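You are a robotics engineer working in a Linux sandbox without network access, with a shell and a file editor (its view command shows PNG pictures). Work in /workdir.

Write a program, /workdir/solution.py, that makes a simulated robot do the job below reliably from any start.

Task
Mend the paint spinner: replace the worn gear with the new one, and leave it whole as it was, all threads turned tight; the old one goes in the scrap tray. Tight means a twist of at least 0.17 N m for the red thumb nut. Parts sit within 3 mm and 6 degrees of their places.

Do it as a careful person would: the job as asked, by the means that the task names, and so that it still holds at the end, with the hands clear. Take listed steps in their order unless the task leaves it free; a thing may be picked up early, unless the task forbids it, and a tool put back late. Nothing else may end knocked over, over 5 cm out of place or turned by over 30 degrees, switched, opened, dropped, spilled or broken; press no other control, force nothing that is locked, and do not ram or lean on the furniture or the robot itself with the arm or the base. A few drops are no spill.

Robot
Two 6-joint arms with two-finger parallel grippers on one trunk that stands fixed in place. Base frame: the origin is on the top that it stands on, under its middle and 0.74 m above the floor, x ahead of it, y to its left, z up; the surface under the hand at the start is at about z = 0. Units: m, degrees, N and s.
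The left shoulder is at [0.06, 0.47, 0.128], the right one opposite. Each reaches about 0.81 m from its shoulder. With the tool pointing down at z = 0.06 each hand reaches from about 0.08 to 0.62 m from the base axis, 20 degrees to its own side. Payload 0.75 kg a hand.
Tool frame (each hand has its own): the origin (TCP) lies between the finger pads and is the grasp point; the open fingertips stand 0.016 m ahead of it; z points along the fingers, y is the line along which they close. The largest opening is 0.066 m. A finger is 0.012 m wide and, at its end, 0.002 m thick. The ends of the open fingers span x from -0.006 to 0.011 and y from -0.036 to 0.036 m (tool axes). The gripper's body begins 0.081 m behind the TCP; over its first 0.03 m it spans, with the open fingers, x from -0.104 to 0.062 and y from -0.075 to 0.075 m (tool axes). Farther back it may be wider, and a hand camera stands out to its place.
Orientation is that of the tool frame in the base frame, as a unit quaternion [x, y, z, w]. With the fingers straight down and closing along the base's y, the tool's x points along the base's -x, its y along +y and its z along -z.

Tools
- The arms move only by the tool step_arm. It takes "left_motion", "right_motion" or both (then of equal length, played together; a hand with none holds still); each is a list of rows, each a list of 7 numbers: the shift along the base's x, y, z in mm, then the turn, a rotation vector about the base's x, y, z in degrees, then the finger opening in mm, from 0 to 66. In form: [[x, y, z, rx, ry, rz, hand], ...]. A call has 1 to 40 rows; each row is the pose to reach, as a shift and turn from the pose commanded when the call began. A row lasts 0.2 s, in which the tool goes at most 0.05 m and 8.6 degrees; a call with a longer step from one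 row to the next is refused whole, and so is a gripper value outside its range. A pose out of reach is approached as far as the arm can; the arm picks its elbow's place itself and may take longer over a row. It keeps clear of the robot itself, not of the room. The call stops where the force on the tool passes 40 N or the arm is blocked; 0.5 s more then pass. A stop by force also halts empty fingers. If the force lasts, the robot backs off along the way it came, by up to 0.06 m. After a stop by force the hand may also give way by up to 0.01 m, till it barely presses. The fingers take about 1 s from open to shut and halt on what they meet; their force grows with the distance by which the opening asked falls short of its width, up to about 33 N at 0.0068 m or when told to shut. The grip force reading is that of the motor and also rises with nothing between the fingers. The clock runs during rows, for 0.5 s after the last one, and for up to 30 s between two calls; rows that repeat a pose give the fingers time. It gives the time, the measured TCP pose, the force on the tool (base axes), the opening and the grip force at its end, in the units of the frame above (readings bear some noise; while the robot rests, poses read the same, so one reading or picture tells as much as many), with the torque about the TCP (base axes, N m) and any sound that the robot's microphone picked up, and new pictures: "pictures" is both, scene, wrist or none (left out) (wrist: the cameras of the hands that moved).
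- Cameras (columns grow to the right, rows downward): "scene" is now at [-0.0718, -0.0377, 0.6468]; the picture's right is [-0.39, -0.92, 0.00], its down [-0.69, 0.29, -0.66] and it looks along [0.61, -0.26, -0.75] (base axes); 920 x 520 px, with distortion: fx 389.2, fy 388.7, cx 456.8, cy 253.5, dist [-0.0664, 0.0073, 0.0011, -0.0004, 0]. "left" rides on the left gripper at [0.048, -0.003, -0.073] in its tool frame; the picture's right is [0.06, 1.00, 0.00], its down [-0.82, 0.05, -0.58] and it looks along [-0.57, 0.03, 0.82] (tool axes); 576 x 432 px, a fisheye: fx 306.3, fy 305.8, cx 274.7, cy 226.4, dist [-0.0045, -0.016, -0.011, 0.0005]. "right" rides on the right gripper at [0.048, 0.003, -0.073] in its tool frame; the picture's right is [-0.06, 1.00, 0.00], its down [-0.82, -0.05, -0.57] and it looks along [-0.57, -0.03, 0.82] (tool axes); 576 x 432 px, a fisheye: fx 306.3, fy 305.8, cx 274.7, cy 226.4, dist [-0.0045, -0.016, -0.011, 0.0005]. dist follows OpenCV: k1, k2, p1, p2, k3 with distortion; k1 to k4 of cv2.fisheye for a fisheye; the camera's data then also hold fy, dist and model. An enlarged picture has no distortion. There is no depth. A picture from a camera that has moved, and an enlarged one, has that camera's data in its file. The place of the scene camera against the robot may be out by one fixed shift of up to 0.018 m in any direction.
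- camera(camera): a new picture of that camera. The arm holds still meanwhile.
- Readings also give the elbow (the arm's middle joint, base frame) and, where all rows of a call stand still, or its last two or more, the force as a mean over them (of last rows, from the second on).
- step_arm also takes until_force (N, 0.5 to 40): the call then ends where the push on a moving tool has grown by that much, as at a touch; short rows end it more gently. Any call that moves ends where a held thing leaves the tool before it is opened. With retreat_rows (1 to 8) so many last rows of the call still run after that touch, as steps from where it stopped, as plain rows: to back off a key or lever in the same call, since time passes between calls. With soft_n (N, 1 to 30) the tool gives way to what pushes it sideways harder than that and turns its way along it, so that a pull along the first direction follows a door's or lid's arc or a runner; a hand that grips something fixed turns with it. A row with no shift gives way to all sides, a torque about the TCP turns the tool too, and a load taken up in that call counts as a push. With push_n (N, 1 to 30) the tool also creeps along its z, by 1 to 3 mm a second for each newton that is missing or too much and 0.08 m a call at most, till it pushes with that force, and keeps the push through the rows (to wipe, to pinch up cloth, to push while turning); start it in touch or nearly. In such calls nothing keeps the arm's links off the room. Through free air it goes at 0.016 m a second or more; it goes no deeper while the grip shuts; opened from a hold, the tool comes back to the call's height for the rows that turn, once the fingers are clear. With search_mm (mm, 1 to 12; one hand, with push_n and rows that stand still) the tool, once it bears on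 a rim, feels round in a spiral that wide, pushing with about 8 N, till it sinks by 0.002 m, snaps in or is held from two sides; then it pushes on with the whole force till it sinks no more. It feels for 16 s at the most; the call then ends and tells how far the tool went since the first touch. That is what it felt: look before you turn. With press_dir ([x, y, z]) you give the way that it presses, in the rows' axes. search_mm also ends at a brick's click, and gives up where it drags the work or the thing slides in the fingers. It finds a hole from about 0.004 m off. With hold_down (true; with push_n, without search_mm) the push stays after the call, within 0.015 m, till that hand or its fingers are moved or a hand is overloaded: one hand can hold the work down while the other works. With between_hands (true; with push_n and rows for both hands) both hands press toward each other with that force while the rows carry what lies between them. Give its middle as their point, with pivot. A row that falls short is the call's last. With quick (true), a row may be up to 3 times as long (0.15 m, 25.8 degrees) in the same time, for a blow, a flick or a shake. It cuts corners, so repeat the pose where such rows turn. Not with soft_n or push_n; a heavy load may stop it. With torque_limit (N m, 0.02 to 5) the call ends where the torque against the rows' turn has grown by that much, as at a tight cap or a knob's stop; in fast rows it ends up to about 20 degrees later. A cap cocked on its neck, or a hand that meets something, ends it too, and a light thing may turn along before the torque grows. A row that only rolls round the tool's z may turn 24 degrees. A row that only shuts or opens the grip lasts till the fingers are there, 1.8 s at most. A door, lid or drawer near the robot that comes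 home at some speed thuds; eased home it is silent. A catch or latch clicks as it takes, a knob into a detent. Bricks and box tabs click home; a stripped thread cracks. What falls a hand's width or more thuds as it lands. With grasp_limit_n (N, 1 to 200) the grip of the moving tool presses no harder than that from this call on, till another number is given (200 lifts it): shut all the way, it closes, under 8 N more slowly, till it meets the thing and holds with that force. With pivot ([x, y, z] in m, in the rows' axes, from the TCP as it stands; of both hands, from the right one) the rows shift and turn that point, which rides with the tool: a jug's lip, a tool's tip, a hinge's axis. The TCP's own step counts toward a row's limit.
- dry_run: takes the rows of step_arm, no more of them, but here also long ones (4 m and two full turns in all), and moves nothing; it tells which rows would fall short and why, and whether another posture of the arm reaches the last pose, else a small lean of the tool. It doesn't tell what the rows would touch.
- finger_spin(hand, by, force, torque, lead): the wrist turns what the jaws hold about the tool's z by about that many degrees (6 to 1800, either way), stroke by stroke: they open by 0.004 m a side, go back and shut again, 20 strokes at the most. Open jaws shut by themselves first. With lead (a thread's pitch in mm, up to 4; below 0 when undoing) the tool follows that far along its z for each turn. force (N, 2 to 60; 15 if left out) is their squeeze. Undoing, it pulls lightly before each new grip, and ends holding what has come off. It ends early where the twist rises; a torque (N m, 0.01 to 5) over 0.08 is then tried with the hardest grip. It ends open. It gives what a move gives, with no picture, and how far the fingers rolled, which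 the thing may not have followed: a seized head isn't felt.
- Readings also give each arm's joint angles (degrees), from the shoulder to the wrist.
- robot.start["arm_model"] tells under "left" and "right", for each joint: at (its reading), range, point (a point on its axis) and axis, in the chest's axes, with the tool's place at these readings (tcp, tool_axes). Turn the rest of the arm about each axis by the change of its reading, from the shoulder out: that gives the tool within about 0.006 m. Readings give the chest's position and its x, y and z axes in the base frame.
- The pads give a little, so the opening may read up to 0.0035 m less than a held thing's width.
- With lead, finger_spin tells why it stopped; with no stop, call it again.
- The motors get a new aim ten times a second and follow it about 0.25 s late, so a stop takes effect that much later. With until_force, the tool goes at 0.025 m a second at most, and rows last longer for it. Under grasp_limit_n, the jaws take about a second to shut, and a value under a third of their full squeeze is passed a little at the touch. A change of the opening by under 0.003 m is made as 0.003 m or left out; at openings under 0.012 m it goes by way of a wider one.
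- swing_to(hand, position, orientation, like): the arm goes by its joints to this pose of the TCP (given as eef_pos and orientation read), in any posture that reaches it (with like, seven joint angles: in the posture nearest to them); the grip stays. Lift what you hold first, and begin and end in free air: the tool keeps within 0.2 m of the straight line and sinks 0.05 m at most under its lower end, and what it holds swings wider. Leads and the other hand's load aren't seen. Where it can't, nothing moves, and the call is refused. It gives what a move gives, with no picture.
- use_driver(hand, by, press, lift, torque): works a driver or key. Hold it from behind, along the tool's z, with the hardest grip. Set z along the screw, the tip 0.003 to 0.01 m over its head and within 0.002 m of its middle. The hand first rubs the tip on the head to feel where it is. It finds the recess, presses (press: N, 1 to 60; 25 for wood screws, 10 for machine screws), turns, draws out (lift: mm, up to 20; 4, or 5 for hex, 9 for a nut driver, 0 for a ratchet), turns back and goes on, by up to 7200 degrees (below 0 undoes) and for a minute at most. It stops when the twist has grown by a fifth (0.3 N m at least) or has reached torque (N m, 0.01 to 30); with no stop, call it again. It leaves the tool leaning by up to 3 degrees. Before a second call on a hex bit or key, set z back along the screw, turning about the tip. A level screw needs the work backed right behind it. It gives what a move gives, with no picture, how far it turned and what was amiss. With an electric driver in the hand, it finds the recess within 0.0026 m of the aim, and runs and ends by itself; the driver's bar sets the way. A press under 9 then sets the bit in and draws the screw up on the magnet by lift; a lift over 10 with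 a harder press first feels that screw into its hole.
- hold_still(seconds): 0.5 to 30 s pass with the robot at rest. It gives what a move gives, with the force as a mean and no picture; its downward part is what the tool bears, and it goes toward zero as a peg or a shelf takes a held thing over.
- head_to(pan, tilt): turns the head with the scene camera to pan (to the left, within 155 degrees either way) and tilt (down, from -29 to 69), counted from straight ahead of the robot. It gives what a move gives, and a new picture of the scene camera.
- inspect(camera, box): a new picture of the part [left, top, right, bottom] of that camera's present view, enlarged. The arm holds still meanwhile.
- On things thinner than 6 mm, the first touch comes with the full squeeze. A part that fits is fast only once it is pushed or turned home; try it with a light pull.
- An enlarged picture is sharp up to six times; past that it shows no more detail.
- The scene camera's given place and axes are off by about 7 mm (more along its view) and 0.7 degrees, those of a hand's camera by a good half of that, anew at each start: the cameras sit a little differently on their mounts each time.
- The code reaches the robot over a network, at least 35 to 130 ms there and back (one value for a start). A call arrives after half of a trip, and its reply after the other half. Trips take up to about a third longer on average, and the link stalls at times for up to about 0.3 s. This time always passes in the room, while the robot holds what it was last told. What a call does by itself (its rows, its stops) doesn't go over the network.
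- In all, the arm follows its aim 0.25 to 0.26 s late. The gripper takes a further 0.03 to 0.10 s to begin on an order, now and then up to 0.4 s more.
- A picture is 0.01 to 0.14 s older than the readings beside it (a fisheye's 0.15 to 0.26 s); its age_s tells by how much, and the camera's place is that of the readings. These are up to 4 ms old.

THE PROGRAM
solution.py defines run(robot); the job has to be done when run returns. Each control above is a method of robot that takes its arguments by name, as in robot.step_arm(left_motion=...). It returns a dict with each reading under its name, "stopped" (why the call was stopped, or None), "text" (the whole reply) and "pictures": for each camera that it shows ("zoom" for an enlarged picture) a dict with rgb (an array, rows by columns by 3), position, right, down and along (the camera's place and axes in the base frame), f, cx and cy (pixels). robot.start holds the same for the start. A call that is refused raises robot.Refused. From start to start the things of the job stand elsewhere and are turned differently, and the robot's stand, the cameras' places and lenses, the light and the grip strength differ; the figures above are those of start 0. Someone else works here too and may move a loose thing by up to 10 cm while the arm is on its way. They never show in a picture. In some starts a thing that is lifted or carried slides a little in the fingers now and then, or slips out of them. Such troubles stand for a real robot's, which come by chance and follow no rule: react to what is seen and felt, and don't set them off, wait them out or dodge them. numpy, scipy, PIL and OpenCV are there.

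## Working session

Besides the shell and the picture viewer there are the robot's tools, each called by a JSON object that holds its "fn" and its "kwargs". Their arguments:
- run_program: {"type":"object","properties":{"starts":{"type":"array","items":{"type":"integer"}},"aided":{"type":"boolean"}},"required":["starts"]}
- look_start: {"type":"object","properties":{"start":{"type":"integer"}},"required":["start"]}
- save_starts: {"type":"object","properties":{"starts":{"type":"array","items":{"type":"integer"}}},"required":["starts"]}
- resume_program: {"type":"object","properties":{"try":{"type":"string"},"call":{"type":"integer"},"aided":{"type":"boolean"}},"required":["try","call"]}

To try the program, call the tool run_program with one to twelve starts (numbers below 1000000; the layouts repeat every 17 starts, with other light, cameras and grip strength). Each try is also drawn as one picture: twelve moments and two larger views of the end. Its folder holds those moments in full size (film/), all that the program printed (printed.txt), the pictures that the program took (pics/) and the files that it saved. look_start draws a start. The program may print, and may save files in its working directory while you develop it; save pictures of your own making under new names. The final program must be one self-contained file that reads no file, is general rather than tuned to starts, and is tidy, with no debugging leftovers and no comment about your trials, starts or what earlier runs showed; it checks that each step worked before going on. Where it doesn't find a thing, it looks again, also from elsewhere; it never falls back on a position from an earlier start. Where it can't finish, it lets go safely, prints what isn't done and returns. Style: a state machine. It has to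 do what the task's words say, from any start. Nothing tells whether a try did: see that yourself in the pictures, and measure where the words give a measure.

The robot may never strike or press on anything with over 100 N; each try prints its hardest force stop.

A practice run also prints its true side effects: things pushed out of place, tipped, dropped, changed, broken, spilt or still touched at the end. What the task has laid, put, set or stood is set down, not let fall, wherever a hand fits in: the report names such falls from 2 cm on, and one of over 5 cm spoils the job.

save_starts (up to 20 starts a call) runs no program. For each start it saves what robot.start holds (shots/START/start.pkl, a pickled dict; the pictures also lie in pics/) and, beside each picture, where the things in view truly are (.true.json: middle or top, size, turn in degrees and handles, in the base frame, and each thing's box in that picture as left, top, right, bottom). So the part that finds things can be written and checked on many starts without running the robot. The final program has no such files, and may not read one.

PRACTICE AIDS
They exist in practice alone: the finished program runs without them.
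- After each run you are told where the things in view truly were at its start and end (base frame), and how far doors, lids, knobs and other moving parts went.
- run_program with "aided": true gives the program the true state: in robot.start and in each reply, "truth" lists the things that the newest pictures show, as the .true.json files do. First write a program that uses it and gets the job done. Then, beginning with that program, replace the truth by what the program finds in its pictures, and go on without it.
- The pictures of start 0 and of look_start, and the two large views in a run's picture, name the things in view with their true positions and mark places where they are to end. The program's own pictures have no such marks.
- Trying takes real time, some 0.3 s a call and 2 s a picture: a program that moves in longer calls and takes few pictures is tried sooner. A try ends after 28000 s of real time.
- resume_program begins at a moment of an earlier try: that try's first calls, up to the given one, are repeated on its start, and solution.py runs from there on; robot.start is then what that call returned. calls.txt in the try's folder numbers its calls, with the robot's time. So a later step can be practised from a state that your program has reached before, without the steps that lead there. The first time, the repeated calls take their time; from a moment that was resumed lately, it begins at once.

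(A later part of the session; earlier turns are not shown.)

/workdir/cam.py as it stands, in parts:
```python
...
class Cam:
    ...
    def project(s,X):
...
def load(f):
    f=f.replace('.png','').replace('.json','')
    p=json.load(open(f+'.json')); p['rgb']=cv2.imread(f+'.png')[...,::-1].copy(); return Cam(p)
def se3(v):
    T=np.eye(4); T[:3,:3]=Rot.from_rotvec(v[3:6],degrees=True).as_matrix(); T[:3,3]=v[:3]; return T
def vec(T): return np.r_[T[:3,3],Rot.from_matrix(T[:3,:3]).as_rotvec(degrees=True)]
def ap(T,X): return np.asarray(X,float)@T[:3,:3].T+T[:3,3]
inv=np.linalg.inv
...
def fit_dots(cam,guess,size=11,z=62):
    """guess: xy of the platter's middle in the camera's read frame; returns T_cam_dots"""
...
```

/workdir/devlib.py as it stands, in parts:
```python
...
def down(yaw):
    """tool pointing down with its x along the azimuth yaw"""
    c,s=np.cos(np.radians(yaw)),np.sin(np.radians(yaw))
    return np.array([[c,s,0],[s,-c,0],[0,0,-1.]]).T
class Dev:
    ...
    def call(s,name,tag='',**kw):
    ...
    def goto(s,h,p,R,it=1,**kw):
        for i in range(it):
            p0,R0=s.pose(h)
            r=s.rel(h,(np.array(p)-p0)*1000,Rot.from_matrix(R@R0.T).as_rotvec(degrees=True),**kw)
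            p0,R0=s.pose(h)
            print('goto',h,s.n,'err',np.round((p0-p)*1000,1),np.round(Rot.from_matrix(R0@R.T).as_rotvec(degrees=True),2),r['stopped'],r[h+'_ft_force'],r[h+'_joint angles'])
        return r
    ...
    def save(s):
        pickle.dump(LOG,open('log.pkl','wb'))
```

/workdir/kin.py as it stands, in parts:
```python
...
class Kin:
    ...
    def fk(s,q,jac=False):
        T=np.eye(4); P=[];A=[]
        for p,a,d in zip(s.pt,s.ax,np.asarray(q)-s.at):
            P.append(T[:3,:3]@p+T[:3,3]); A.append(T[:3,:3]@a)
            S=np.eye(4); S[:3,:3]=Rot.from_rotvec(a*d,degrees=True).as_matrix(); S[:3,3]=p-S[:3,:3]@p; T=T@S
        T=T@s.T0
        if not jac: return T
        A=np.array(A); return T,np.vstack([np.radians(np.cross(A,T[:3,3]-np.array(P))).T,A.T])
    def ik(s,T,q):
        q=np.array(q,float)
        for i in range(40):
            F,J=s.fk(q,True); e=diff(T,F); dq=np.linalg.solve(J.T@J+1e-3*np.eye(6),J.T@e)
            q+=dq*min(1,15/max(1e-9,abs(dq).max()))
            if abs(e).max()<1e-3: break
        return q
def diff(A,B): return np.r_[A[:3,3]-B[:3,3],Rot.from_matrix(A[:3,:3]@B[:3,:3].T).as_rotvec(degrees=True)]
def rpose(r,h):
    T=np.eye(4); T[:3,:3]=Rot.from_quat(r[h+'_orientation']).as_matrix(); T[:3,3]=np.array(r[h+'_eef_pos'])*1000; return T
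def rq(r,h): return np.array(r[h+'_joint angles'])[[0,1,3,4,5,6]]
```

{"fn": "run_program", "kwargs": {"starts": [0,3,6], "aided": true}}

```text
start 0: the program ran to its end; ended at 52 s after 44 calls; force stops 0; side effects: none; picture: runs/004_start0/film.png
truly, at the start (base frame, m): paint spinner base middle [0.298, -0.077, 0.049], turned -97.0 degrees; new gear middle [0.44, -0.135, 0.019], turned -151.0 degrees; grey platter middle [0.298, -0.077, 0.068], turned -97.0 degrees; red thumb nut middle [0.298, -0.077, 0.085], turned -97.0 degrees; spinner scrap top [0.303, -0.295, 0.012], turned -70.0 degrees; scrap tray middle [0.303, -0.295, 0.021], turned -70.0 degrees; brown work board middle [0.35, -0.132, 0.004], turned -90.0 degrees; leaflet middle [0.627, -0.014, 0.133], turned -92.0 degrees
truly, at the end (base frame, m): paint spinner base middle [0.298, -0.077, 0.049], turned -97.0 degrees; new gear middle [0.44, -0.135, 0.019], turned -151.0 degrees; grey platter middle [0.298, -0.077, 0.068], turned -97.0 degrees; red thumb nut middle [0.298, -0.077, 0.085], turned -97.0 degrees; spinner scrap top [0.303, -0.295, 0.012], turned -70.0 degrees; brown work board middle [0.35, -0.132, 0.004], turned -90.0 degrees; scrap tray middle [0.303, -0.295, 0.021], turned -70.0 degrees; leaflet middle [0.627, -0.014, 0.133], turned -92.0 degrees
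goto left 1 err [ 2.  -0.6  2.9] [ 0.46 -0.34 -0.23] None [6.0, -1.2, 2.3] [26.8, -16.7, 0.0, 102.8, -0.4, 93.8, 26.6]
goto right 2 err [ 1.3 -4.8 -4.1] [-0.09  1.14 -0.87] None [-4.7, -8.8, -2.3] [57.9, 21.1, 0.0, 79.6, 0.9, 79.9, -24.4]
goto right 3 err [1.1 0.5 0.5] [0.33 0.14 0.19] None [-4.8, -8.3, -2.2] [58.6, 21.2, 0.0, 78.5, 0.3, 80.1, -24.7]

start 3: the program ran to its end; ended at 54 s after 44 calls; force stops 0; side effects: none; picture: runs/004_start3/film.png
truly, at the start (base frame, m): paint spinner base middle [0.397, -0.027, 0.049], turned -92.0 degrees; new gear middle [0.4, -0.162, 0.019], turned -78.0 degrees; grey platter middle [0.397, -0.027, 0.068], turned -92.0 degrees; red thumb nut middle [0.397, -0.027, 0.085], turned -92.0 degrees; spinner scrap top [0.37, -0.279, 0.012], turned -88.0 degrees; brown work board middle [0.342, -0.005, 0.004], turned -88.0 degrees; scrap tray middle [0.37, -0.279, 0.021], turned -88.0 degrees; leaflet middle [0.621, -0.047, 0.133], turned -90.0 degrees
truly, at the end (base frame, m): paint spinner base middle [0.397, -0.027, 0.049], turned -92.0 degrees; new gear middle [0.4, -0.162, 0.019], turned -78.0 degrees; grey platter middle [0.397, -0.027, 0.068], turned -92.0 degrees; red thumb nut middle [0.397, -0.027, 0.085], turned -92.0 degrees; spinner scrap top [0.37, -0.279, 0.012], turned -88.0 degrees; brown work board middle [0.342, -0.005, 0.004], turned -88.0 degrees; scrap tray middle [0.37, -0.279, 0.021], turned -88.0 degrees; leaflet middle [0.621, -0.047, 0.133], turned -90.0 degrees
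goto left 1 err [ 1.  -1.4  5.8] [-0.57  0.23  0.11] None [5.2, -3.8, 2.4] [26.2, -16.8, 0.0, 102.3, 0.7, 94.3, 26.3]
goto right 2 err [-1.2 -3.5 -3.9] [-0.46  1.47 -0.75] None [-9.1, -13.1, -2.9] [52.3, 47.3, 0.0, 34.5, 0.9, 99.5, -34.9]
goto right 3 err [ 1.   0.8 -0.1] [ 0.16  0.16 -0.11] None [-9.6, -13.6, -3.9] [52.6, 47.5, 0.0, 33.3, 0.2, 99.1, -35.3]

start 6: the program ran to its end; ended at 52 s after 44 calls; force stops 0; side effects: none; picture: runs/004_start6/film.png
truly, at the start (base frame, m): paint spinner base middle [0.277, -0.009, 0.049], turned -58.0 degrees; new gear middle [0.416, -0.181, 0.019], turned -28.0 degrees; grey platter middle [0.277, -0.009, 0.068], turned -58.0 degrees; red thumb nut middle [0.277, -0.009, 0.085], turned -58.0 degrees; spinner scrap top [0.36, -0.306, 0.012], turned -88.0 degrees; brown work board middle [0.332, -0.032, 0.004], turned -88.0 degrees; scrap tray middle [0.36, -0.306, 0.021], turned -88.0 degrees; leaflet middle [0.62, -0.07, 0.133], turned -91.0 degrees
truly, at the end (base frame, m): paint spinner base middle [0.277, -0.009, 0.049], turned -58.0 degrees; new gear middle [0.416, -0.181, 0.019], turned -28.0 degrees; grey platter middle [0.277, -0.009, 0.068], turned -58.0 degrees; red thumb nut middle [0.277, -0.009, 0.085], turned -58.0 degrees; spinner scrap top [0.36, -0.306, 0.012], turned -88.0 degrees; brown work board middle [0.332, -0.032, 0.004], turned -88.0 degrees; scrap tray middle [0.36, -0.306, 0.021], turned -88.0 degrees; leaflet middle [0.62, -0.07, 0.133], turned -91.0 degrees
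goto left 1 err [-0.3 -1.3  5.5] [-0.46 -0.23  0.11] None [4.9, -3.2, 2.1] [26.6, -17.2, 0.0, 102.9, 0.4, 93.9, 26.6]
goto right 2 err [-2.1 -4.2 -3.9] [-1.51  1.76 -0.92] None [-6.1, -12.9, -3.3] [64.4, 32.8, 0.0, 60.5, 0.9, 88.8, -56.7]
goto right 3 err [ 0.7  2.  -4.2] [-0.19  0.37  0.51] None [2.2, 3.8, -0.2] [64.7, 32.9, 0.0, 60.4, 0.2, 87.0, -57.8]
```

```bash
cd /workdir; cat > a2.py <<'EOF'
from cam import *
from kin import *
import pickle,glob,sys
np.set_printoptions(precision=2,suppress=True,linewidth=170)
for st in (0,3,6):
    run=f'runs/004_start{st}'
    L=pickle.load(open(run+'/log.pkl','rb')); s=pickle.load(open(f'shots/{st}/start.pkl','rb'))
    t=[t for t in json.load(open(f'shots/{st}/pics/000_scene.true.json'))['things'] if t['name']=='grey platter'][0]
    c0=np.array(t['centre'][:2])*1000
    pics=sorted(glob.glob(run+'/pics/*_right.png'))[1:]
    recs=[r for r in L if 'right' in r['pictures']]
    print('start',st)
    out=[]
    for f,r in zip(pics,recs):
        c=load(f); T,ok,d,e=fit_dots(c,c0,13)
        W=c.T@T; a=np.degrees(np.arctan2(W[1,0],W[0,0])); T=T@se3([0,0,0,0,0,30*round((t['yaw']-a)/30)])
        Tc=se3([*c0,62,0,0,t['yaw']])@inv(T)
        Tt=rpose(r,'right'); X=inv(Tt)@c.T
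        print(f"{r['tag']:9s}",ok.sum(),round(e,2),diff(Tc@inv(X),Tt),rq(r,'right'))
        out.append((r['tag'],Tc,c.T,Tt,rq(r,'right'),e))
    pickle.dump(out,open(f'view/cal{st}.pkl','wb'))
EOF
python a2.py
```

```text
start 0
from01    43 0.17 [ 4.76  0.23 -0.34  0.8  -1.19  2.36] [ 58.8  22.7  77.5   0.   80.7 -25. ]
from0-1   42 0.19 [-6.44  2.55 -4.91  0.27 -0.89  2.96] [ 59.5  21.   78.7   0.   80.4 -24.4]
from11    39 0.09 [-0.4   4.37 -2.42  0.49 -1.01  2.68] [ 59.6  22.7  77.4  -0.1  80.8 -24.4]
from1-1   44 0.1 [-0.65 -2.86 -2.3   0.51 -1.04  2.63] [ 58.7  21.2  78.4  -0.1  80.5 -25. ]
from21    44 0.09 [-0.29  1.27  2.26  0.5  -1.07  2.68] [ 58.8  21.4  77.2  -0.1  80.9 -24.9]
from2-1   42 0.11 [-0.47  1.02 -4.57  0.7  -1.09  2.68] [ 58.8  21.8  78.5  -0.1  80.4 -24.9]
fromr01   43 0.14 [-0.87  1.55 -2.9   1.15 -1.01  2.61] [ 58.7  20.7  79.1   0.1  79.7 -25.1]
fromr0-1  42 0.11 [ 0.68  0.45 -2.17 -0.52 -0.84  2.64] [ 59.7  22.3  78.   -0.6  80.4 -24. ]
fromr11   43 0.13 [0.56 0.67 1.05 0.79 0.1  2.34] [ 58.7  22.2  78.    0.3  80.3 -25.3]
fromr1-1  43 0.19 [-1.36  2.08 -3.02  0.27 -1.9   3.01] [ 59.6  20.9  78.9  -0.5  80.  -24.2]
fromr21   43 0.19 [-0.5   1.2  -1.82  0.55 -1.05  3.44] [ 59.6  21.1  78.6  -0.2  80.  -25.2]
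fromr2-1  43 0.11 [-0.28  1.15 -2.08  0.46 -1.09  1.62] [ 59.4  21.2  78.6   0.   80.3 -24.4]
yaw       42 0.16 [-0.14  1.85 -2.05  0.38 -1.19  5.08] [59.4 21.5 78.1 -0.9 81.  15.4]
yaw       43 0.11 [ 1.05  1.79 -2.22 -0.12 -0.82  4.4 ] [59.6 21.9 77.3 -1.5 81.8 55.9]
yaw       42 0.1 [ 1.52  1.58 -1.93 -0.26 -0.43  4.64] [59.6 22.6 76.4 -1.2 83.  95.4]
yaw       43 0.1 [ 3.12  1.   -1.61  0.17 -0.51  4.76] [ 59.6  23.2  75.5  -0.4  84.1 135. ]
yaw       43 0.23 [ 1.8   1.73 -1.99 -0.15 -0.56  0.83] [59.6 23.2 75.5 -1.  83.4 96.4]
yaw       40 0.11 [ 1.12  1.65 -1.62 -0.14 -0.91  0.87] [59.6 23.2 76.4 -1.5 82.2 56.5]
yaw       41 0.11 [ 0.37  1.66 -1.81  0.18 -1.08  0.79] [59.6 22.9 77.2 -1.3 81.1 16.4]
yaw       42 0.1 [-0.13  0.78 -1.8   0.42 -1.12  0.77] [ 59.6  22.4  77.9  -0.2  80.2 -24.2]
yaw       42 0.22 [-0.62  0.61 -1.99  0.76 -0.88  0.42] [ 59.2  22.4  77.9   0.4  80.7 -64.7]
yaw       40 0.11 [-0.05 -0.62 -2.47  0.72 -0.47  0.9 ] [  58.9   22.4   77.4    1.1   81.7 -105.2]
yaw       44 0.23 [ 1.12 -0.37 -2.06  0.69 -0.26  0.71] [  58.8   22.5   76.5    1.2   82.9 -145. ]
yaw       41 0.15 [-0.73  1.1  -2.    0.61 -0.94  5.07] [ 58.8  22.4  77.9   0.   80.2 -25.2]
pos       40 0.09 [ 4.21  4.83 -1.68  0.55 -1.    2.58] [ 61.   11.8  93.1  -0.1  75.3 -22.9]
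pos       42 0.12 [-0.49  1.61 -8.85  0.54 -0.97  2.66] [ 61.1  10.2  88.7  -0.1  82.  -22.8]
pos       41 0.1 [-0.47  1.57  4.44  0.36 -0.95  2.72] [ 61.1  10.3  93.4  -0.1  75.3 -22.7]
pos       43 0.18 [-6.46  3.46 -2.7   0.42 -1.07  2.96] [ 53.   13.1  90.4  -0.1  76.2 -30.9]
pos       41 0.13 [ 5.47 -1.62 -1.88  0.6  -0.98  2.48] [ 64.8  13.1  90.8  -0.2  76.1 -19.2]
start 3
from01    41 0.24 [ 7.78 -1.22 -4.35 -0.68 -0.71 -0.65] [ 52.5  49.5  32.    0.2  99.4 -36.2]
from0-1   42 0.19 [-6.57  1.73 -2.85 -0.44 -0.85  0.05] [ 53.   47.4  33.8   0.2  98.7 -35.5]
from11    39 0.13 [ 1.05  5.98 -5.78 -0.7  -0.7  -0.2 ] [ 53.1  49.1  32.7   0.2  99.  -35.5]
from1-1   43 0.1 [ 0.01 -4.82 -3.96 -0.47 -0.82 -0.36] [ 52.4  47.   34.3   0.2  98.6 -36.2]
from21    41 0.11 [-0.26  0.45 -1.09 -0.32 -0.95 -0.24] [ 52.5  48.7  33.    0.2  98.9 -36.1]
from2-1   40 0.11 [ -0.72  -0.73 -17.19  -1.12  -0.41  -0.2 ] [ 52.5  47.7  34.3   0.2  98.4 -36.1]
fromr01   42 0.11 [-1.65  2.1  -5.26  1.15 -0.76 -0.2 ] [ 52.4  46.7  34.9   0.4  98.  -36.2]
fromr0-1  41 0.22 [-0.21  0.18 -5.45 -2.03 -0.77 -0.2 ] [ 53.2  48.8  32.9  -0.2  99.  -36.1]
fromr11   41 0.23 [-0.47 -0.32 -5.36 -0.77  0.87 -0.5 ] [ 52.4  48.5  33.6   0.4  98.5 -36.1]
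fromr1-1  43 0.13 [-0.79  1.34 -4.39 -0.36 -2.21 -0.  ] [ 53.1  46.5  35.2  -0.3  97.9 -35.7]
fromr21   43 0.11 [-0.38  0.55 -2.8  -0.39 -0.85  1.03] [ 53.   47.3  34.3   0.1  98.1 -36.3]
fromr2-1  43 0.12 [-0.45  0.14 -3.91 -0.55 -0.85 -1.1 ] [ 53.   47.3  34.3   0.2  98.4 -35.2]
yaw       41 0.11 [-0.01  1.32 -3.63 -0.47 -1.11  1.05] [53.  47.8 33.1 -1.1 99.2  4.1]
yaw       43 0.15 [ 0.3   1.22 -4.07 -0.8  -1.11  3.24] [ 53.1  49.1  30.2  -1.5 101.5  43.8]
yaw       43 0.12 [ 0.99  1.63 -3.38 -0.83 -1.22  2.67] [ 53.2  52.6  23.8  -1.8 105.9  83.5]
yaw       41 0.11 [ 1.33  0.57  0.83 -0.85 -1.1   2.29] [ 53.2  56.3  17.4  -1.1 109.7 123.7]
yaw       41 0.25 [ 1.16  1.68 -4.03 -1.   -1.23 -0.49] [ 53.2  53.7  24.1  -1.5 105.4  84.6]
yaw       41 0.14 [ 0.4   1.3  -3.81 -0.78 -1.38 -3.29] [ 53.3  51.8  27.7  -1.5 102.7  44.8]
yaw       41 0.26 [-0.02  0.68 -4.15 -0.69 -1.19 -3.86] [53.3 48.7 33.5 -1.3 98.8  5. ]
yaw       40 0.1 [-0.92  0.52 -3.88 -0.61 -1.06 -3.49] [ 53.   48.4  33.5   0.2  98.7 -35.5]
yaw       40 0.11 [-0.03 -1.02 -7.92 -0.96 -0.57 -1.23] [ 52.7  48.4  31.9   1.3 100.  -75.8]
yaw       43 0.1 [ 0.94 -1.07 -3.32 -0.62 -0.82 -3.08] [  52.4   50.4   28.     1.7  103.  -115.6]
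yaw       42 0.2 [ 0.76 -0.4  -4.33 -0.96 -0.6  -3.68] [  52.4   53.4   22.     1.4  106.9 -155.5]
yaw       41 0.13 [-0.57  0.47 -3.59 -0.34 -0.45  2.5 ] [ 52.5  48.5  33.8   0.1  98.3 -36.4]
pos       42 0.11 [ 5.27  5.59 -4.15 -0.57 -0.78 -0.01] [ 53.3  31.4  63.5   0.   85.5 -35.6]
pos       42 0.1 [  0.72  -0.45 -12.48  -0.56  -0.79  -0.09] [ 53.4  31.   57.4   0.   92.7 -35.4]
pos       42 0.14 [ 0.55 -0.31  5.4  -0.67 -0.72  0.02] [ 53.5  30.8  64.1   0.   85.5 -35.4]
pos       41 0.12 [-3.78  1.29 -3.77 -0.63 -0.75  0.07] [ 47.   35.5  54.9   0.2  89.3 -41.5]
pos       42 0.08 [10.5  -6.07 -3.52 -0.54 -0.82 -0.41] [ 56.8  32.5  61.5   0.2  86.6 -32.3]
start 6
from01    41 0.09 [ 6.19  1.39  3.17  0.86 -0.68  1.08] [ 64.8  33.3  60.4   0.2  86.8 -58.3]
from0-1   40 0.1 [-6.77  4.3  -2.17  0.39 -0.45  1.84] [ 65.   31.7  61.5   0.1  86.6 -57.8]
from11    39 0.12 [-1.5   6.59  0.56  0.61 -0.57  1.49] [ 65.   33.3  60.3   0.1  86.8 -57.9]
from1-1   44 0.18 [-0.82  0.69  1.21  0.78 -0.68  1.37] [ 64.3  31.5  61.7   0.1  86.6 -58.7]
from21    43 0.11 [-0.24  2.95  4.7   0.75 -0.62  1.42] [ 64.5  31.7  60.5   0.1  86.8 -58.5]
from2-1   42 0.25 [-0.59  3.27 -0.39  0.68 -0.61  1.4 ] [ 64.5  32.4  61.2   0.1  86.4 -58.5]
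fromr01   42 0.12 [-0.95  4.45  0.46  1.7  -0.78  1.44] [ 64.3  32.   61.3   0.4  86.4 -58.7]
fromr0-1  42 0.17 [-0.36  3.25  0.79 -0.32 -0.63  1.43] [ 65.1  33.5  60.2  -0.2  86.8 -57.9]
fromr11   42 0.12 [-0.99  3.59  1.31  0.83 -0.45  1.45] [ 64.5  33.4  60.1   0.4  87.  -58.5]
fromr1-1  42 0.14 [-2.38  4.72 -0.39  0.47 -1.39  1.76] [ 65.   32.1  61.5  -0.3  86.3 -57.8]
fromr21   43 0.16 [-0.71  3.46  1.49  0.67 -0.58  2.18] [ 65.   32.3  60.7   0.   86.9 -58.6]
fromr2-1  42 0.1 [-0.69  3.41  1.33  0.66 -0.6   1.25] [ 64.9  32.3  60.7   0.1  86.7 -57.9]
yaw       40 0.11 [-0.92  3.68  1.28  0.92 -0.71  2.6 ] [ 64.9  32.3  60.7  -0.9  87.1 -18.4]
yaw       42 0.11 [-1.15  3.46  1.45  1.06 -0.94  3.04] [65.1 33.1 59.1 -1.5 88.7 21.8]
yaw       43 0.16 [-0.34  4.3   1.63  1.23 -1.3   2.62] [65.2 34.4 56.9 -1.6 91.3 61.9]
yaw       44 0.17 [-0.5   4.2   1.18  0.77 -1.27  3.28] [ 65.2  35.   56.   -0.6  92.1 101.8]
yaw       42 0.09 [-0.69  4.15  1.2   0.98 -1.23  0.37] [65.2 35.  56.  -1.5 91.4 63. ]
yaw       40 0.22 [-0.94  3.74  1.37  1.04 -0.94 -0.03] [65.3 34.9 57.7 -1.7 89.4 23.1]
yaw       40 0.09 [ 0.03  3.43  1.43  0.93 -0.98 -0.76] [ 65.3  33.7  59.8  -1.1  87.5 -17.6]
yaw       41 0.12 [-0.32  3.85  1.19  0.89 -0.68 -0.18] [ 65.   33.2  60.7  -0.1  86.7 -57.8]
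yaw       41 0.1 [-0.3   3.25  1.28  0.43 -0.66  0.08] [ 64.6  33.2  60.6   1.   87.1 -98.2]
yaw       41 0.1 [ 0.25  3.39  0.44  0.31 -0.98 -0.37] [  64.4   33.5   58.2    1.8   89.5 -138.6]
yaw       43 0.1 [ 0.03  3.97  0.98  0.5  -1.15  0.94] [  64.3   34.3   57.1    1.4   91.  -174.8]
yaw       41 0.11 [-0.11  2.89  1.32  0.91 -0.33  3.22] [ 64.8  33.8  59.7  -0.1  87.2 -54.9]
pos       41 0.09 [-0.1   4.84  2.43  0.8  -0.59  1.55] [ 67.3  21.9  78.5  -0.1  79.7 -52.5]
pos       42 0.1 [-0.51  3.82 -4.63  0.73 -0.59  1.43] [ 67.3  21.1  73.2  -0.1  86.7 -52.4]
pos       41 0.1 [-0.56  3.68  5.77  0.63 -0.52  1.49] [ 67.3  21.   78.7  -0.1  79.8 -52.4]
pos       43 0.18 [-6.94  5.29  1.62  0.62 -0.67  1.75] [ 59.4  22.   77.3   0.   80.2 -60.1]
pos       40 0.1 [ 5.12  1.05  1.13  0.76 -0.56  1.24] [ 70.4  22.4  76.5  -0.1  80.7 -49.5]
```

```bash
cd /workdir; cat > e3.py <<'EOF'
np.set_printoptions(precision=2,suppress=True,linewidth=170)
class Arm:
    def __init__(s,D,h):
        s.D=D; s.h=h; st=D.r.start
        s.K=Kin(st['arm_model'][h],np.array(st['chest position']))
        s.C=rpose(st,h); s.C[:3,:3]=down(180)
    def T(s): return rpose(s.D.last,s.h)
    def q(s): return s.K.ik(s.T(),rq(s.D.last,s.h))
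    def send(s,Ts,tag='',**kw):
        rows=[[float(x) for x in diff(T,s.C)]+[s.D.grip[s.h]] for T in Ts]
        r=s.D.call('step_arm',tag=tag,**{s.h+'_motion':rows},**kw); s.C=Ts[-1].copy(); return r
    def line(s,T,step=25,A=None):
        A=s.C if A is None else A
        d=diff(T,A); n=max(1,int(np.ceil(max(np.linalg.norm(d[:3])/step,np.linalg.norm(d[3:])/8))))
        return [add(A,d*k/n) for k in range(1,n+1)]
def add(T,d):
    T=T.copy(); T[:3,3]+=d[:3]; T[:3,:3]=Rot.from_rotvec(d[3:],degrees=True).as_matrix()@T[:3,:3]; return T
def run(robot):
    D=Dev(robot); h='right'; A=Arm(D,h)
    b=D.truth['paint spinner base']; c=np.array(b['centre'])*1000; yaw=b['yaw']
    D.goto('left',[0.3,0.35,0.25],down(180))
    T0=np.eye(4); T0[:3,:3]=down(yaw); T0[:3,3]=[c[0],c[1],135]
    A.send(A.line(T0))
    rng=np.random.default_rng(0)
    amp=np.array([0.7,1.1,0.9,0.5,0.6,0.8])
    for name,n,rep in (('none',0,1),('d8x1',8,1),('d16x1',16,1),('d8x2',8,2),('d16x2',16,2)):
        E=[]
        for k in range(7):
            T=add(T0,np.r_[rng.uniform(-8,8,3),rng.uniform(-2,2,3)])
            q=A.K.ik(T,A.q())
            Ts=A.line(T)
            for i in range(n):
                Ts+=[A.K.fk(q+amp*(1-0.8*i/n)*(-1)**i)]*rep
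            A.send(Ts+[T,T],tag=name,pictures='wrist' if n in (0,16) and rep==1 else 'none')
            E.append(np.r_[A.q()-q,diff(A.T(),T)[:3]])
        print(name,np.mean(E,0),np.std(E,0))
    for dy in (-60,-60,60,60,60,60,-60,-60):
        A.send(A.line(add(A.C,np.r_[0,0,0,0,0,dy]))+[add(A.C,np.r_[0,0,0,0,0,dy])]*3,tag='yaw%d'%dy,pictures='wrist')
    for dy in (2,2,2,-2,-2,-2,-2,2,2):
        A.send([add(A.C,np.r_[0,0,0,0,0,dy])]*3,tag='yaw%d'%dy,pictures='wrist')
    D.save()
EOF
cat devlib.py kin.py e3.py > solution.py
```

```text
(no output)
```

{"fn": "run_program", "kwargs": {"starts": [0,3], "aided": true}}

```text
start 0: the program ran to its end; ended at 182 s after 54 calls; force stops 0; side effects: none; picture: runs/005_start0/film.png
truly, at the start (base frame, m): paint spinner base middle [0.298, -0.077, 0.049], turned -97.0 degrees; new gear middle [0.44, -0.135, 0.019], turned -151.0 degrees; grey platter middle [0.298, -0.077, 0.068], turned -97.0 degrees; red thumb nut middle [0.298, -0.077, 0.085], turned -97.0 degrees; spinner scrap top [0.303, -0.295, 0.012], turned -70.0 degrees; scrap tray middle [0.303, -0.295, 0.021], turned -70.0 degrees; brown work board middle [0.35, -0.132, 0.004], turned -90.0 degrees; leaflet middle [0.627, -0.014, 0.133], turned -92.0 degrees
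truly, at the end (base frame, m): paint spinner base middle [0.298, -0.077, 0.049], turned -97.0 degrees; new gear middle [0.44, -0.135, 0.019], turned -151.0 degrees; grey platter middle [0.298, -0.077, 0.068], turned -97.0 degrees; red thumb nut middle [0.298, -0.077, 0.085], turned -97.0 degrees; spinner scrap top [0.303, -0.295, 0.012], turned -70.0 degrees; brown work board middle [0.35, -0.132, 0.004], turned -90.0 degrees; scrap tray middle [0.303, -0.295, 0.021], turned -70.0 degrees; leaflet middle [0.627, -0.014, 0.133], turned -92.0 degrees
goto left 1 err [ 2.3 -0.4  3. ] [ 0.46 -0.34 -0.23] None [6.3, -1.4, 2.7] [26.8, -16.7, 0.0, 102.8, -0.5, 93.8, 26.5]
none [-0.02  1.17 -0.48  0.05  1.06 -0.24 -0.78 -1.24 -6.81] [0.31 0.61 0.37 0.17 0.13 0.33 1.75 1.7  3.89]
d8x1 [-0.01  1.1  -0.41 -0.04  1.   -0.23 -0.6  -1.52 -6.67] [0.06 0.22 0.15 0.07 0.18 0.07 0.59 0.32 1.76]
d16x1 [ 0.02  1.04 -0.47 -0.11  0.96 -0.17 -0.45 -1.08 -5.88] [0.04 0.18 0.16 0.08 0.08 0.09 0.51 0.78 1.11]
d8x2 [-0.01  1.04 -0.21 -0.06  0.89 -0.08 -0.84 -1.96 -7.21] [0.07 0.07 0.09 0.09 0.12 0.11 0.58 0.7  0.57]
d16x2 [-0.07  0.95 -0.39 -0.01  0.99 -0.07 -0.38 -1.73 -5.65] [0.06 0.1  0.12 0.04 0.12 0.11 0.45 0.71 0.73]

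start 3: the program ran to its end; ended at 182 s after 54 calls; force stops 0; side effects: none; picture: runs/005_start3/film.png
truly, at the start (base frame, m): paint spinner base middle [0.397, -0.027, 0.049], turned -92.0 degrees; new gear middle [0.4, -0.162, 0.019], turned -78.0 degrees; grey platter middle [0.397, -0.027, 0.068], turned -92.0 degrees; red thumb nut middle [0.397, -0.027, 0.085], turned -92.0 degrees; spinner scrap top [0.37, -0.279, 0.012], turned -88.0 degrees; brown work board middle [0.342, -0.005, 0.004], turned -88.0 degrees; scrap tray middle [0.37, -0.279, 0.021], turned -88.0 degrees; leaflet middle [0.621, -0.047, 0.133], turned -90.0 degrees
truly, at the end (base frame, m): paint spinner base middle [0.397, -0.027, 0.049], turned -92.0 degrees; new gear middle [0.4, -0.162, 0.019], turned -78.0 degrees; grey platter middle [0.397, -0.027, 0.068], turned -92.0 degrees; red thumb nut middle [0.397, -0.027, 0.085], turned -92.0 degrees; spinner scrap top [0.37, -0.279, 0.012], turned -88.0 degrees; brown work board middle [0.342, -0.005, 0.004], turned -88.0 degrees; leaflet middle [0.621, -0.047, 0.133], turned -90.0 degrees; scrap tray middle [0.37, -0.279, 0.021], turned -88.0 degrees
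goto left 1 err [ 1.  -1.4  5.8] [-0.57  0.23  0.11] None [5.2, -3.8, 2.4] [26.2, -16.8, 0.0, 102.3, 0.7, 94.3, 26.3]
none [ 0.06  1.5  -0.91 -0.02  1.14 -0.42 -1.26 -0.9  -9.82] [0.28 1.04 1.44 0.17 0.87 0.44 2.16 1.55 5.85]
d8x1 [  0.02   2.22  -2.09   0.05   1.77  -0.24  -1.    -0.7  -10.94] [0.12 0.95 1.85 0.07 0.96 0.19 0.97 1.18 3.46]
d16x1 [ 0.    1.43 -0.96 -0.01  1.15 -0.32 -0.81 -1.13 -8.99] [0.06 1.07 2.33 0.09 1.34 0.06 0.52 1.01 3.62]
d8x2 [-0.18 -0.43  2.56 -0.03 -1.06 -0.41 -0.43 -3.65 -8.96] [0.07 0.55 1.05 0.11 0.52 0.18 1.02 0.82 1.79]
d16x2 [-0.17 -0.27  2.03 -0.01 -0.71 -0.43 -0.28 -3.23 -7.74] [0.05 0.16 1.2  0.09 0.7  0.09 0.48 0.66 4.93]
```

```bash
cd /workdir; sed -i "s/for st in (0,3,6)/for st in (0,3)/; s/004_start/005_start/" a2.py; python a2.py
```

```text
start 0
none      44 0.1 [-0.6   0.92 -1.82  0.63 -0.91  2.67] [ 58.4  23.3  77.5  -0.1  82.9 -26.5]
none      42 0.23 [-0.39  1.2  -1.83  0.57 -1.05  2.63] [ 58.4  23.3  77.5   1.8  80.7 -23.7]
none      45 0.16 [-0.68  0.98 -2.2   0.6  -0.94  2.66] [ 57.7  23.3  77.    0.7  84.  -25.7]
none      43 0.11 [-0.57  1.44 -1.97  0.61 -0.88  2.71] [ 58.7  23.3  78.1   0.   81.9 -24.9]
none      42 0.09 [-0.35  1.18 -2.28  0.55 -1.03  2.63] [ 58.1  21.8  78.3   1.5  80.9 -25.8]
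none      40 0.11 [-0.42  1.12 -1.93  0.54 -1.06  2.69] [ 58.   21.7  79.5   0.7  79.2 -24.8]
none      43 0.11 [-0.49  1.07 -2.05  0.56 -0.98  2.65] [ 58.8  22.6  75.6   0.1  83.6 -23.6]
d16x1     43 0.12 [ 0.14  1.42 -1.89  0.59 -1.18  2.71] [ 59.4  21.3  79.3  -0.5  78.9 -24.8]
d16x1     39 0.14 [-0.61  0.87 -1.86  0.61 -1.06  2.59] [ 57.5  24.2  76.6   2.4  80.7 -27.7]
d16x1     41 0.1 [-0.56  1.14 -1.81  0.53 -1.08  2.64] [ 59.7  21.8  77.4   0.5  81.1 -22.6]
d16x1     39 0.1 [-0.62  1.37 -1.82  0.53 -1.04  2.68] [ 58.9  23.7  76.4  -0.1  80.8 -26.2]
d16x1     43 0.16 [-0.36  1.04 -2.02  0.57 -0.92  2.69] [ 59.9  23.7  75.9  -0.3  84.2 -21.4]
d16x1     44 0.13 [-0.72  1.14 -1.98  0.51 -0.92  2.65] [ 58.3  24.   74.2   0.1  85.6 -23.3]
d16x1     42 0.11 [-0.62  1.06 -2.12  0.5  -1.03  2.69] [ 59.2  21.1  78.5  -0.8  81.1 -22.8]
yaw-60    42 0.1 [ 0.27  1.98 -2.29  0.16 -0.95  2.66] [58.8 23.6 74.8  0.5 84.8 34.1]
yaw-60    42 0.11 [ 1.56  1.57 -2.06 -0.08 -0.6   2.66] [58.2 23.3 75.9  1.7 82.9 93.2]
yaw60     42 0.1 [ 0.55  1.8  -2.05  0.12 -0.94  2.65] [58.2 23.3 75.4  0.8 84.4 34.6]
yaw60     44 0.12 [-0.57  1.04 -1.93  0.56 -0.95  2.66] [ 58.8  23.3  74.8  -0.9  84.8 -24.8]
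yaw60     43 0.11 [-0.22 -0.18 -1.85  0.76 -0.6   2.67] [ 59.2  23.1  76.2  -1.8  82.6 -84. ]
yaw60     44 0.19 [ 1.51 -0.76 -1.88  0.44 -0.29  2.69] [  59.2   22.    77.8   -1.    80.6 -144.7]
yaw-60    45 0.13 [-0.12 -0.15 -1.95  0.74 -0.54  2.69] [ 59.2  22.   76.9  -1.8  82.7 -84.8]
yaw-60    44 0.08 [-0.33  1.33 -1.79  0.56 -0.96  2.66] [ 59.2  22.9  75.3  -0.9  84.7 -25.2]
yaw2      44 0.1 [-0.47  0.96 -1.84  0.57 -0.92  2.67] [ 59.2  22.9  75.3  -0.8  84.7 -26.7]
yaw2      44 0.18 [-0.67  1.09 -1.91  0.56 -0.9   2.69] [ 59.2  22.9  75.3  -1.1  84.5 -28.5]
yaw2      44 0.1 [-0.5   0.96 -1.9   0.56 -0.93  2.66] [ 59.2  22.9  75.1  -1.1  84.7 -30.6]
yaw-2     44 0.09 [-0.58  1.11 -1.94  0.56 -0.93  2.66] [ 59.2  22.9  75.1  -0.9  84.7 -29.2]
yaw-2     45 0.18 [-0.42  1.06 -1.98  0.58 -0.92  2.69] [ 59.2  22.9  75.1  -1.   84.9 -27.3]
yaw-2     43 0.1 [-0.55  1.08 -1.95  0.6  -0.95  2.67] [ 59.2  22.9  75.1  -0.8  84.7 -25.3]
yaw-2     44 0.09 [-0.49  1.14 -2.11  0.54 -0.96  2.67] [ 59.2  22.9  75.1  -0.8  84.9 -23.3]
yaw2      42 0.09 [-0.47  1.17 -2.01  0.56 -0.97  2.66] [ 59.2  22.9  75.1  -0.8  84.6 -24.9]
yaw2      44 0.11 [-0.43  1.01 -1.96  0.59 -0.95  2.68] [ 59.2  23.   75.   -1.   84.9 -26.8]
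start 3
none      44 0.11 [-0.67 -0.27 -3.75 -0.54 -0.88 -0.3 ] [ 52.7  50.2  30.3  -0.1 102.9 -37.2]
none      42 0.14 [-0.55 -0.03 -3.8  -0.52 -0.82 -0.31] [ 52.4  50.2  29.2   1.9 101.8 -34.2]
none      45 0.11 [-0.82  0.2  -3.72 -0.51 -0.82 -0.3 ] [ 52.   50.9  27.    0.2 105.2 -36.3]
none      43 0.11 [-0.49 -0.22 -3.79 -0.56 -0.89 -0.22] [ 52.6  50.4  32.3  -0.2 101.1 -36.3]
none      42 0.15 [-0.32  0.04 -3.83 -0.55 -0.81 -0.24] [ 52.1  48.1  33.8   1.4  99.3 -36.5]
none      40 0.1 [-0.29  0.06 -3.98 -0.56 -0.83 -0.17] [ 52.1  47.8  37.2   0.6  96.7 -36. ]
none      43 0.13 [-0.65  0.25 -3.93 -0.5  -0.83 -0.36] [ 52.9  52.2  23.9  -0.1 105.6 -34.9]
d16x1     42 0.11 [-0.48 -0.38 -3.88 -0.64 -0.76 -0.21] [ 53.1  46.   37.6  -0.1  96.  -36.1]
d16x1     39 0.11 [-0.78 -0.12 -3.99 -0.52 -0.77 -0.36] [ 51.9  54.8  21.4   2.5 105.1 -37.8]
d16x1     42 0.17 [-0.43  0.03 -3.95 -0.5  -0.83 -0.3 ] [ 53.5  49.5  29.9   0.8 101.2 -33.6]
d16x1     39 0.11 [-0.43  0.17 -3.99 -0.51 -0.86 -0.27] [ 52.9  52.7  27.1  -0.2 102.2 -37.4]
d16x1     41 0.1 [-0.51  0.06 -3.9  -0.52 -0.9  -0.34] [ 53.7  52.   26.   -0.4 105.8 -32.8]
d16x1     45 0.2 [-1.15 -0.17 -4.01 -0.55 -0.8  -0.45] [ 52.3  57.3  14.9   0.  111.4 -34.2]
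d16x1     43 0.11 [-0.5   0.14 -3.61 -0.47 -0.86 -0.22] [ 53.1  45.6  36.9  -0.7  97.9 -34.4]
yaw-60    42 0.15 [-0.12  1.23 -3.9  -0.65 -1.15 -0.34] [ 52.9  53.9  22.1  -0.2 107.6  23. ]
yaw-60    44 0.24 [ 0.92  1.82 -4.47 -1.   -1.24 -0.34] [ 52.5  52.3  23.7   1.1 106.6  83. ]
yaw60     43 0.11 [-0.39  1.45 -4.05 -0.64 -1.14 -0.39] [ 52.5  53.8  20.   -0.2 108.9  23.6]
yaw60     44 0.09 [-0.48 -0.04 -4.01 -0.52 -0.86 -0.35] [ 52.6  52.4  24.4  -0.9 106.1 -36.1]
yaw60     44 0.1 [ 0.56 -1.05 -3.75 -0.75 -0.58 -0.29] [ 52.7  49.1  31.3  -1.3 101.2 -96.2]
yaw60     43 0.11 [ 1.6  -0.49 -4.02 -1.09 -0.61 -0.27] [  52.7   48.9   31.7    0.   101.1 -156.1]
yaw-60    44 0.11 [ 0.41 -0.8  -3.75 -0.72 -0.57 -0.32] [ 52.7  48.9  29.3  -1.  102.3 -97. ]
yaw-60    45 0.1 [-0.26  0.08 -3.83 -0.47 -0.85 -0.35] [ 52.8  50.7  26.2  -1.1 105.1 -37. ]
yaw2      45 0.12 [-0.47  0.03 -3.78 -0.49 -0.82 -0.34] [ 52.8  50.8  26.   -1.1 105.1 -38.2]
yaw2      45 0.11 [-0.66  0.04 -3.82 -0.49 -0.83 -0.35] [ 52.8  51.1  25.4  -1.2 105.4 -40.4]
yaw2      45 0.1 [-0.37  0.15 -3.58 -0.5  -0.79 -0.36] [ 52.8  51.1  25.4  -1.2 105.3 -42.3]
yaw-2     45 0.1 [-0.67 -0.12 -3.77 -0.51 -0.8  -0.35] [ 52.8  51.1  25.6  -1.3 105.2 -41. ]
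yaw-2     46 0.27 [-0.71  0.2  -3.67 -0.52 -0.86 -0.34] [ 52.8  51.1  25.6  -1.3 105.2 -39.1]
yaw-2     45 0.1 [-0.79 -0.34 -3.06 -0.53 -0.73 -0.35] [ 52.8  51.6  24.4  -1.3 106.  -37. ]
yaw-2     45 0.14 [-0.58  0.29 -3.81 -0.51 -0.83 -0.35] [ 52.8  51.6  24.5  -1.3 105.9 -35.1]
yaw2      46 0.24 [-0.41  0.09 -3.69 -0.51 -0.79 -0.37] [ 52.8  51.6  24.5  -1.3 105.9 -36. ]
yaw2      45 0.12 [-0.42  0.06 -3.79 -0.52 -0.78 -0.35] [ 52.8  51.6  24.6  -1.3 105.8 -38. ]
```

```bash
cd /workdir; cat > dev2.py <<'EOF'
np.set_printoptions(precision=2,suppress=True,linewidth=170)
def add(T,d):
    T=T.copy(); T[:3,3]+=d[:3]; T[:3,:3]=Rot.from_rotvec(d[3:],degrees=True).as_matrix()@T[:3,:3]; return T
def tool(x,y,z,yaw):
    T=np.eye(4); T[:3,:3]=down(yaw); T[:3,3]=[x,y,z]; return T
AMP=np.array([0.7,1.1,0.9,0.5,0.6,0.8])
class Arm:
    def __init__(s,D,h,st):
        s.D=D; s.h=h
        s.K=Kin(st['arm_model'][h],np.array(st['chest position']))
        s.C=rpose(st,h); s.C[:3,:3]=down(180); s.bias=np.zeros(6); s.w=66.
        s.X=inv(rpose(st,h))@Cam(st['pictures'][h]).T
    def T(s): return rpose(s.D.last,s.h)
    def q(s): return s.K.ik(s.T(),rq(s.D.last,s.h))
    def send(s,Ts,tag='',**kw):
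        rows=[[float(x) for x in diff(T,s.C)]+[s.w] for T in Ts]
        r=s.D.call('step_arm',tag=tag,**{s.h+'_motion':rows},**kw); s.C=Ts[-1].copy()
        if r['stopped']: print('STOPPED',s.D.n,r['stopped']); s.C=add(s.T(),s.bias)
        return r
    def line(s,T,step=25,A=None):
        A=s.C if A is None else A
        d=diff(T,A); n=max(1,int(np.ceil(max(np.linalg.norm(d[:3])/step,np.linalg.norm(d[3:])/8))))
        return [add(A,d*k/n) for k in range(1,n+1)]
    def go(s,T,step=25,hold=0,**kw):
        C=add(T,s.bias); return s.send(s.line(C,step)+[C]*hold,**kw)
    def settle(s,T,tol=1.0,it=3,step=25):
        for k in range(it):
            C=add(T,s.bias); q=s.K.ik(C,s.q()); L=s.line(C,step)
            if len(L)>28: s.send(L); L=[]
            s.send(L+[s.K.fk(q+AMP*(1-0.08*i)*(-1)**i) for i in range(10)]+[C,C])
            e=diff(T,s.T()); s.bias+=e*(1 if k==0 else 0.7); print('settle',s.D.n,e)
            if np.linalg.norm(e[:2])<tol and abs(e[2])<1.5*tol and abs(e[3:]).max()<0.6: break
    def grip(s,w,n=5,**kw):
        s.w=w; r=s.send([s.C]*n,**kw); s.show('grip'); return r
    def show(s,tag=''):
        r=s.D.last; h=s.h
        print(tag,s.D.n,r['clock'],s.T()[:3,3],'cmd-read',diff(s.C,s.T())-s.bias,'F',r[h+'_ft_force'],'T',r[h+'_wrist_torque'],'w',r[h+'_width'],r[h+'_gripper_force'],r['stopped'])
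    def pic(s,box=None,tag=''):
        r=s.D.call('camera',camera=s.h,tag=tag) if box is None else s.D.call('inspect',camera=s.h,box=box,tag=tag)
        return Cam(r['pictures'][s.h if box is None else 'zoom'])
def calibrate(A,c,yaw):
    obs=[]
    for dy in (-80,80,0):
        A.go(tool(c[0],c[1],135,yaw+dy),hold=3)
        cam=A.pic(); T,ok,d,e=fit_dots(cam,c[:2],13)
        W=cam.T@T; a=np.degrees(np.arctan2(W[1,0],W[0,0])); T=T@se3([0,0,0,0,0,30*round((yaw-a)/30)])
        obs.append((cam.T@inv(A.X),T))
    P0=obs[-1][0]@A.X@obs[-1][1]
    def f(v):
        X=se3(v[:6])@A.X; P=P0@se3(v[6:])
        return np.concatenate([diff(Tt@X@T,P)/[.15,.15,.15,.06,.06,.06] for Tt,T in obs]+[v[:6]/[4,4,4,.6,.6,.6]])
    r=least_squares(f,np.zeros(12)); print('handeye',r.x[:6],'res',r.fun)
    A.X=se3(r.x[:6])@A.X; P=P0@se3(r.x[6:]); print('platter',vec(P))
    return P@se3([0,0,-62,0,0,0])
def checkpoint(D,name,S):
    st=dict(S); D_=[(a,a.D) for a in S.values() if isinstance(a,Arm)]
    out={k:({kk:vv for kk,vv in v.__dict__.items() if kk not in('D','K')} if isinstance(v,Arm) else v) for k,v in S.items()}
    out['n']=D.n
    pickle.dump(out,open(f'ck_{name}.pkl','wb')); print('CHECKPOINT',name,D.n)
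def restore(robot,f,start):
    st=pickle.load(open(f'/workdir/shots/{start}/start.pkl','rb')); D=Dev.__new__(Dev); D.r=robot; D.last=robot.start; D.truth={}
    S=pickle.load(open(f,'rb')); D.n=S.pop('n')
    for k in ('L','R'):
        a=Arm(D,S[k]['h'],st); a.__dict__.update(S[k]); S[k]=a
    return D,S
def scene_zoom(D,p,half=60):
    c=Cam(D.call('camera',camera='scene')['pictures']['scene']) if not hasattr(D,'sc') else D.sc
    D.sc=c; u=c.project(ap(inv(c.T),p)); k=c.fx/np.linalg.norm(c.T[:3,3]-p)*half
    return D.call('inspect',camera='scene',box=[int(u[0]-k*1.77),int(u[1]-k),int(u[0]+k*1.77),int(u[1]+k)])
def tr(D,*names):
    for n in names:
        t=D.truth.get(n); print('   truth',n,t and (t['centre'],t['yaw'],t['tilt'],t['foot_top_z']))
EOF
cat > e4.py <<'EOF'
def run(robot):
    D=Dev(robot); R=Arm(D,'right',robot.start); L=Arm(D,'left',robot.start)
    b=D.truth['paint spinner base']; c=np.array(b['centre'])*1000; yaw=b['yaw']
    R.w=40
    R.settle(tool(c[0],c[1],135,yaw),it=1)
    B=calibrate(R,c,yaw)
    R.settle(B@tool(0,0,112,0))
    R.pic(); R.pic([150,100,400,350])
    R.settle(B@tool(0,0,97,0),step=8)
    R.pic([150,100,400,350]); scene_zoom(D,np.r_[c[:2],85])
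    R.grip(0,grasp_limit_n=15); R.send([R.C]*2)
    R.pic([150,100,400,350]); scene_zoom(D,np.r_[c[:2],85])
    checkpoint(D,'nut',dict(L=L,R=R,B=B,c=c))
    r=D.call('finger_spin',hand='right',by=-180,force=30,lead=-1.0); print(r['text'][:600]); R.show()
    R.pic(); scene_zoom(D,np.r_[c[:2],85]); tr(D,'red thumb nut','paint spinner base','grey platter')
    D.save()
EOF
cat devlib.py kin.py cam.py dev2.py e4.py > solution.py
```

```text
(no output)
```

{"fn": "run_program", "kwargs": {"starts": [0], "aided": true}}

```text
start 0: the program ran to its end; ended at 131 s after 24 calls; force stops 0; side effects: spinner nut is still touched; picture: runs/006_start0/film.png
truly, at the start (base frame, m): paint spinner base middle [0.298, -0.077, 0.049], turned -97.0 degrees; new gear middle [0.44, -0.135, 0.019], turned -151.0 degrees; grey platter middle [0.298, -0.077, 0.068], turned -97.0 degrees; red thumb nut middle [0.298, -0.077, 0.085], turned -97.0 degrees; spinner scrap top [0.303, -0.295, 0.012], turned -70.0 degrees; scrap tray middle [0.303, -0.295, 0.021], turned -70.0 degrees; brown work board middle [0.35, -0.132, 0.004], turned -90.0 degrees; leaflet middle [0.627, -0.014, 0.133], turned -92.0 degrees
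truly, at the end (base frame, m): paint spinner base middle [0.293, -0.081, 0.049], turned -95.0 degrees; new gear middle [0.439, -0.135, 0.019], turned -151.0 degrees; grey platter middle [0.293, -0.081, 0.068], turned -95.0 degrees; red thumb nut middle [0.293, -0.081, 0.085], turned -56.0 degrees; spinner scrap top [0.303, -0.295, 0.012], turned -70.0 degrees; brown work board middle [0.349, -0.132, 0.004], turned -90.0 degrees; scrap tray middle [0.303, -0.295, 0.021], turned -70.0 degrees; leaflet middle [0.627, -0.014, 0.133], turned -92.0 degrees
settle 1 [ 0.7   0.3   3.6   1.02 -0.63 -0.11]
handeye [-0.35  1.2  -0.19  0.39 -0.28 -0.08] res [-0.57  0.48 -1.08 -0.25 -0.1  -0.17 -0.59 -0.46 -0.13  0.04 -0.32  0.25  1.16 -0.02  1.21  0.2   0.42 -0.08 -0.09  0.3  -0.05  0.64 -0.46 -0.13]
platter [296.46 -78.05  64.06  -0.75   0.23 -99.58]
settle 8 [ 0.62  1.88  1.46  0.47 -0.24 -0.34]
settle 9 [-1.08 -0.62 -0.14 -0.3   0.15  0.4 ]
settle 10 [-0.98  0.28 -0.34  0.1   0.2  -0.09]
settle 13 [ 1.15  1.51  1.46  0.06 -0.29  0.07]
settle 14 [ 0.65 -0.69 -0.84  0.09  0.03 -0.09]
grip 18 37.6 [297.5 -77.1 100. ] cmd-read [-1.1  -0.31 -0.35 -0.12  0.19  0.14] F [-2.0, -3.5, -0.2] T [0.11, -0.19, 0.06] w 0.0241 16.2 None
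CHECKPOINT nut 21
clock: 130.3
left_eef_pos: [0.3954, 0.4677, 0.2318]
left_orientation: [0.001, 1.0, 0.001, -0.009]
left_ft_force: [-1.1, -0.1, 0.1]
left_mean force: [-0.43, -0.04, -0.26]
left_wrist_torque: [-0.02, 0.0, 0.01]
left_width: 0.066
left_gripper_force: 0.1
left_joint angles: [0.4, -3.9, 0.0, 93.8, -0.1, 91.1, 0.3]
left_elbow: [0.0992, 0.4698, 0.4311]
right_eef_pos: [0.3091, -0.0684, 0.0872]
right_orientation: [0.932, 0.361, 0.014, -0.003]
right_ft_force: [0.2, -0.4, -0.7]
right_mean force: [0.1, 0.09, -0.1]
right_wrist_torque: [0.06, -0.11, -0.02]
right_width: 0.0
right_gripper_force: 24.1
right_join
 22 130.3 [309.1 -68.4  87.2] cmd-read [ -12.7    -9.01   12.45    0.68    3.9  -141.83] F [0.2, -0.4, -0.7] T [0.06, -0.11, -0.02] w 0.0 24.1 the grip shut on nothing
   truth red thumb nut ([0.293, -0.081, 0.085], -56.0, 0, [0.078, 0.092])
   truth paint spinner base ([0.293, -0.081, 0.049], -95.0, 0, [0.008, 0.089])
   truth grey platter ([0.293, -0.081, 0.068], -95.0, 0, [0.058, 0.078])
```

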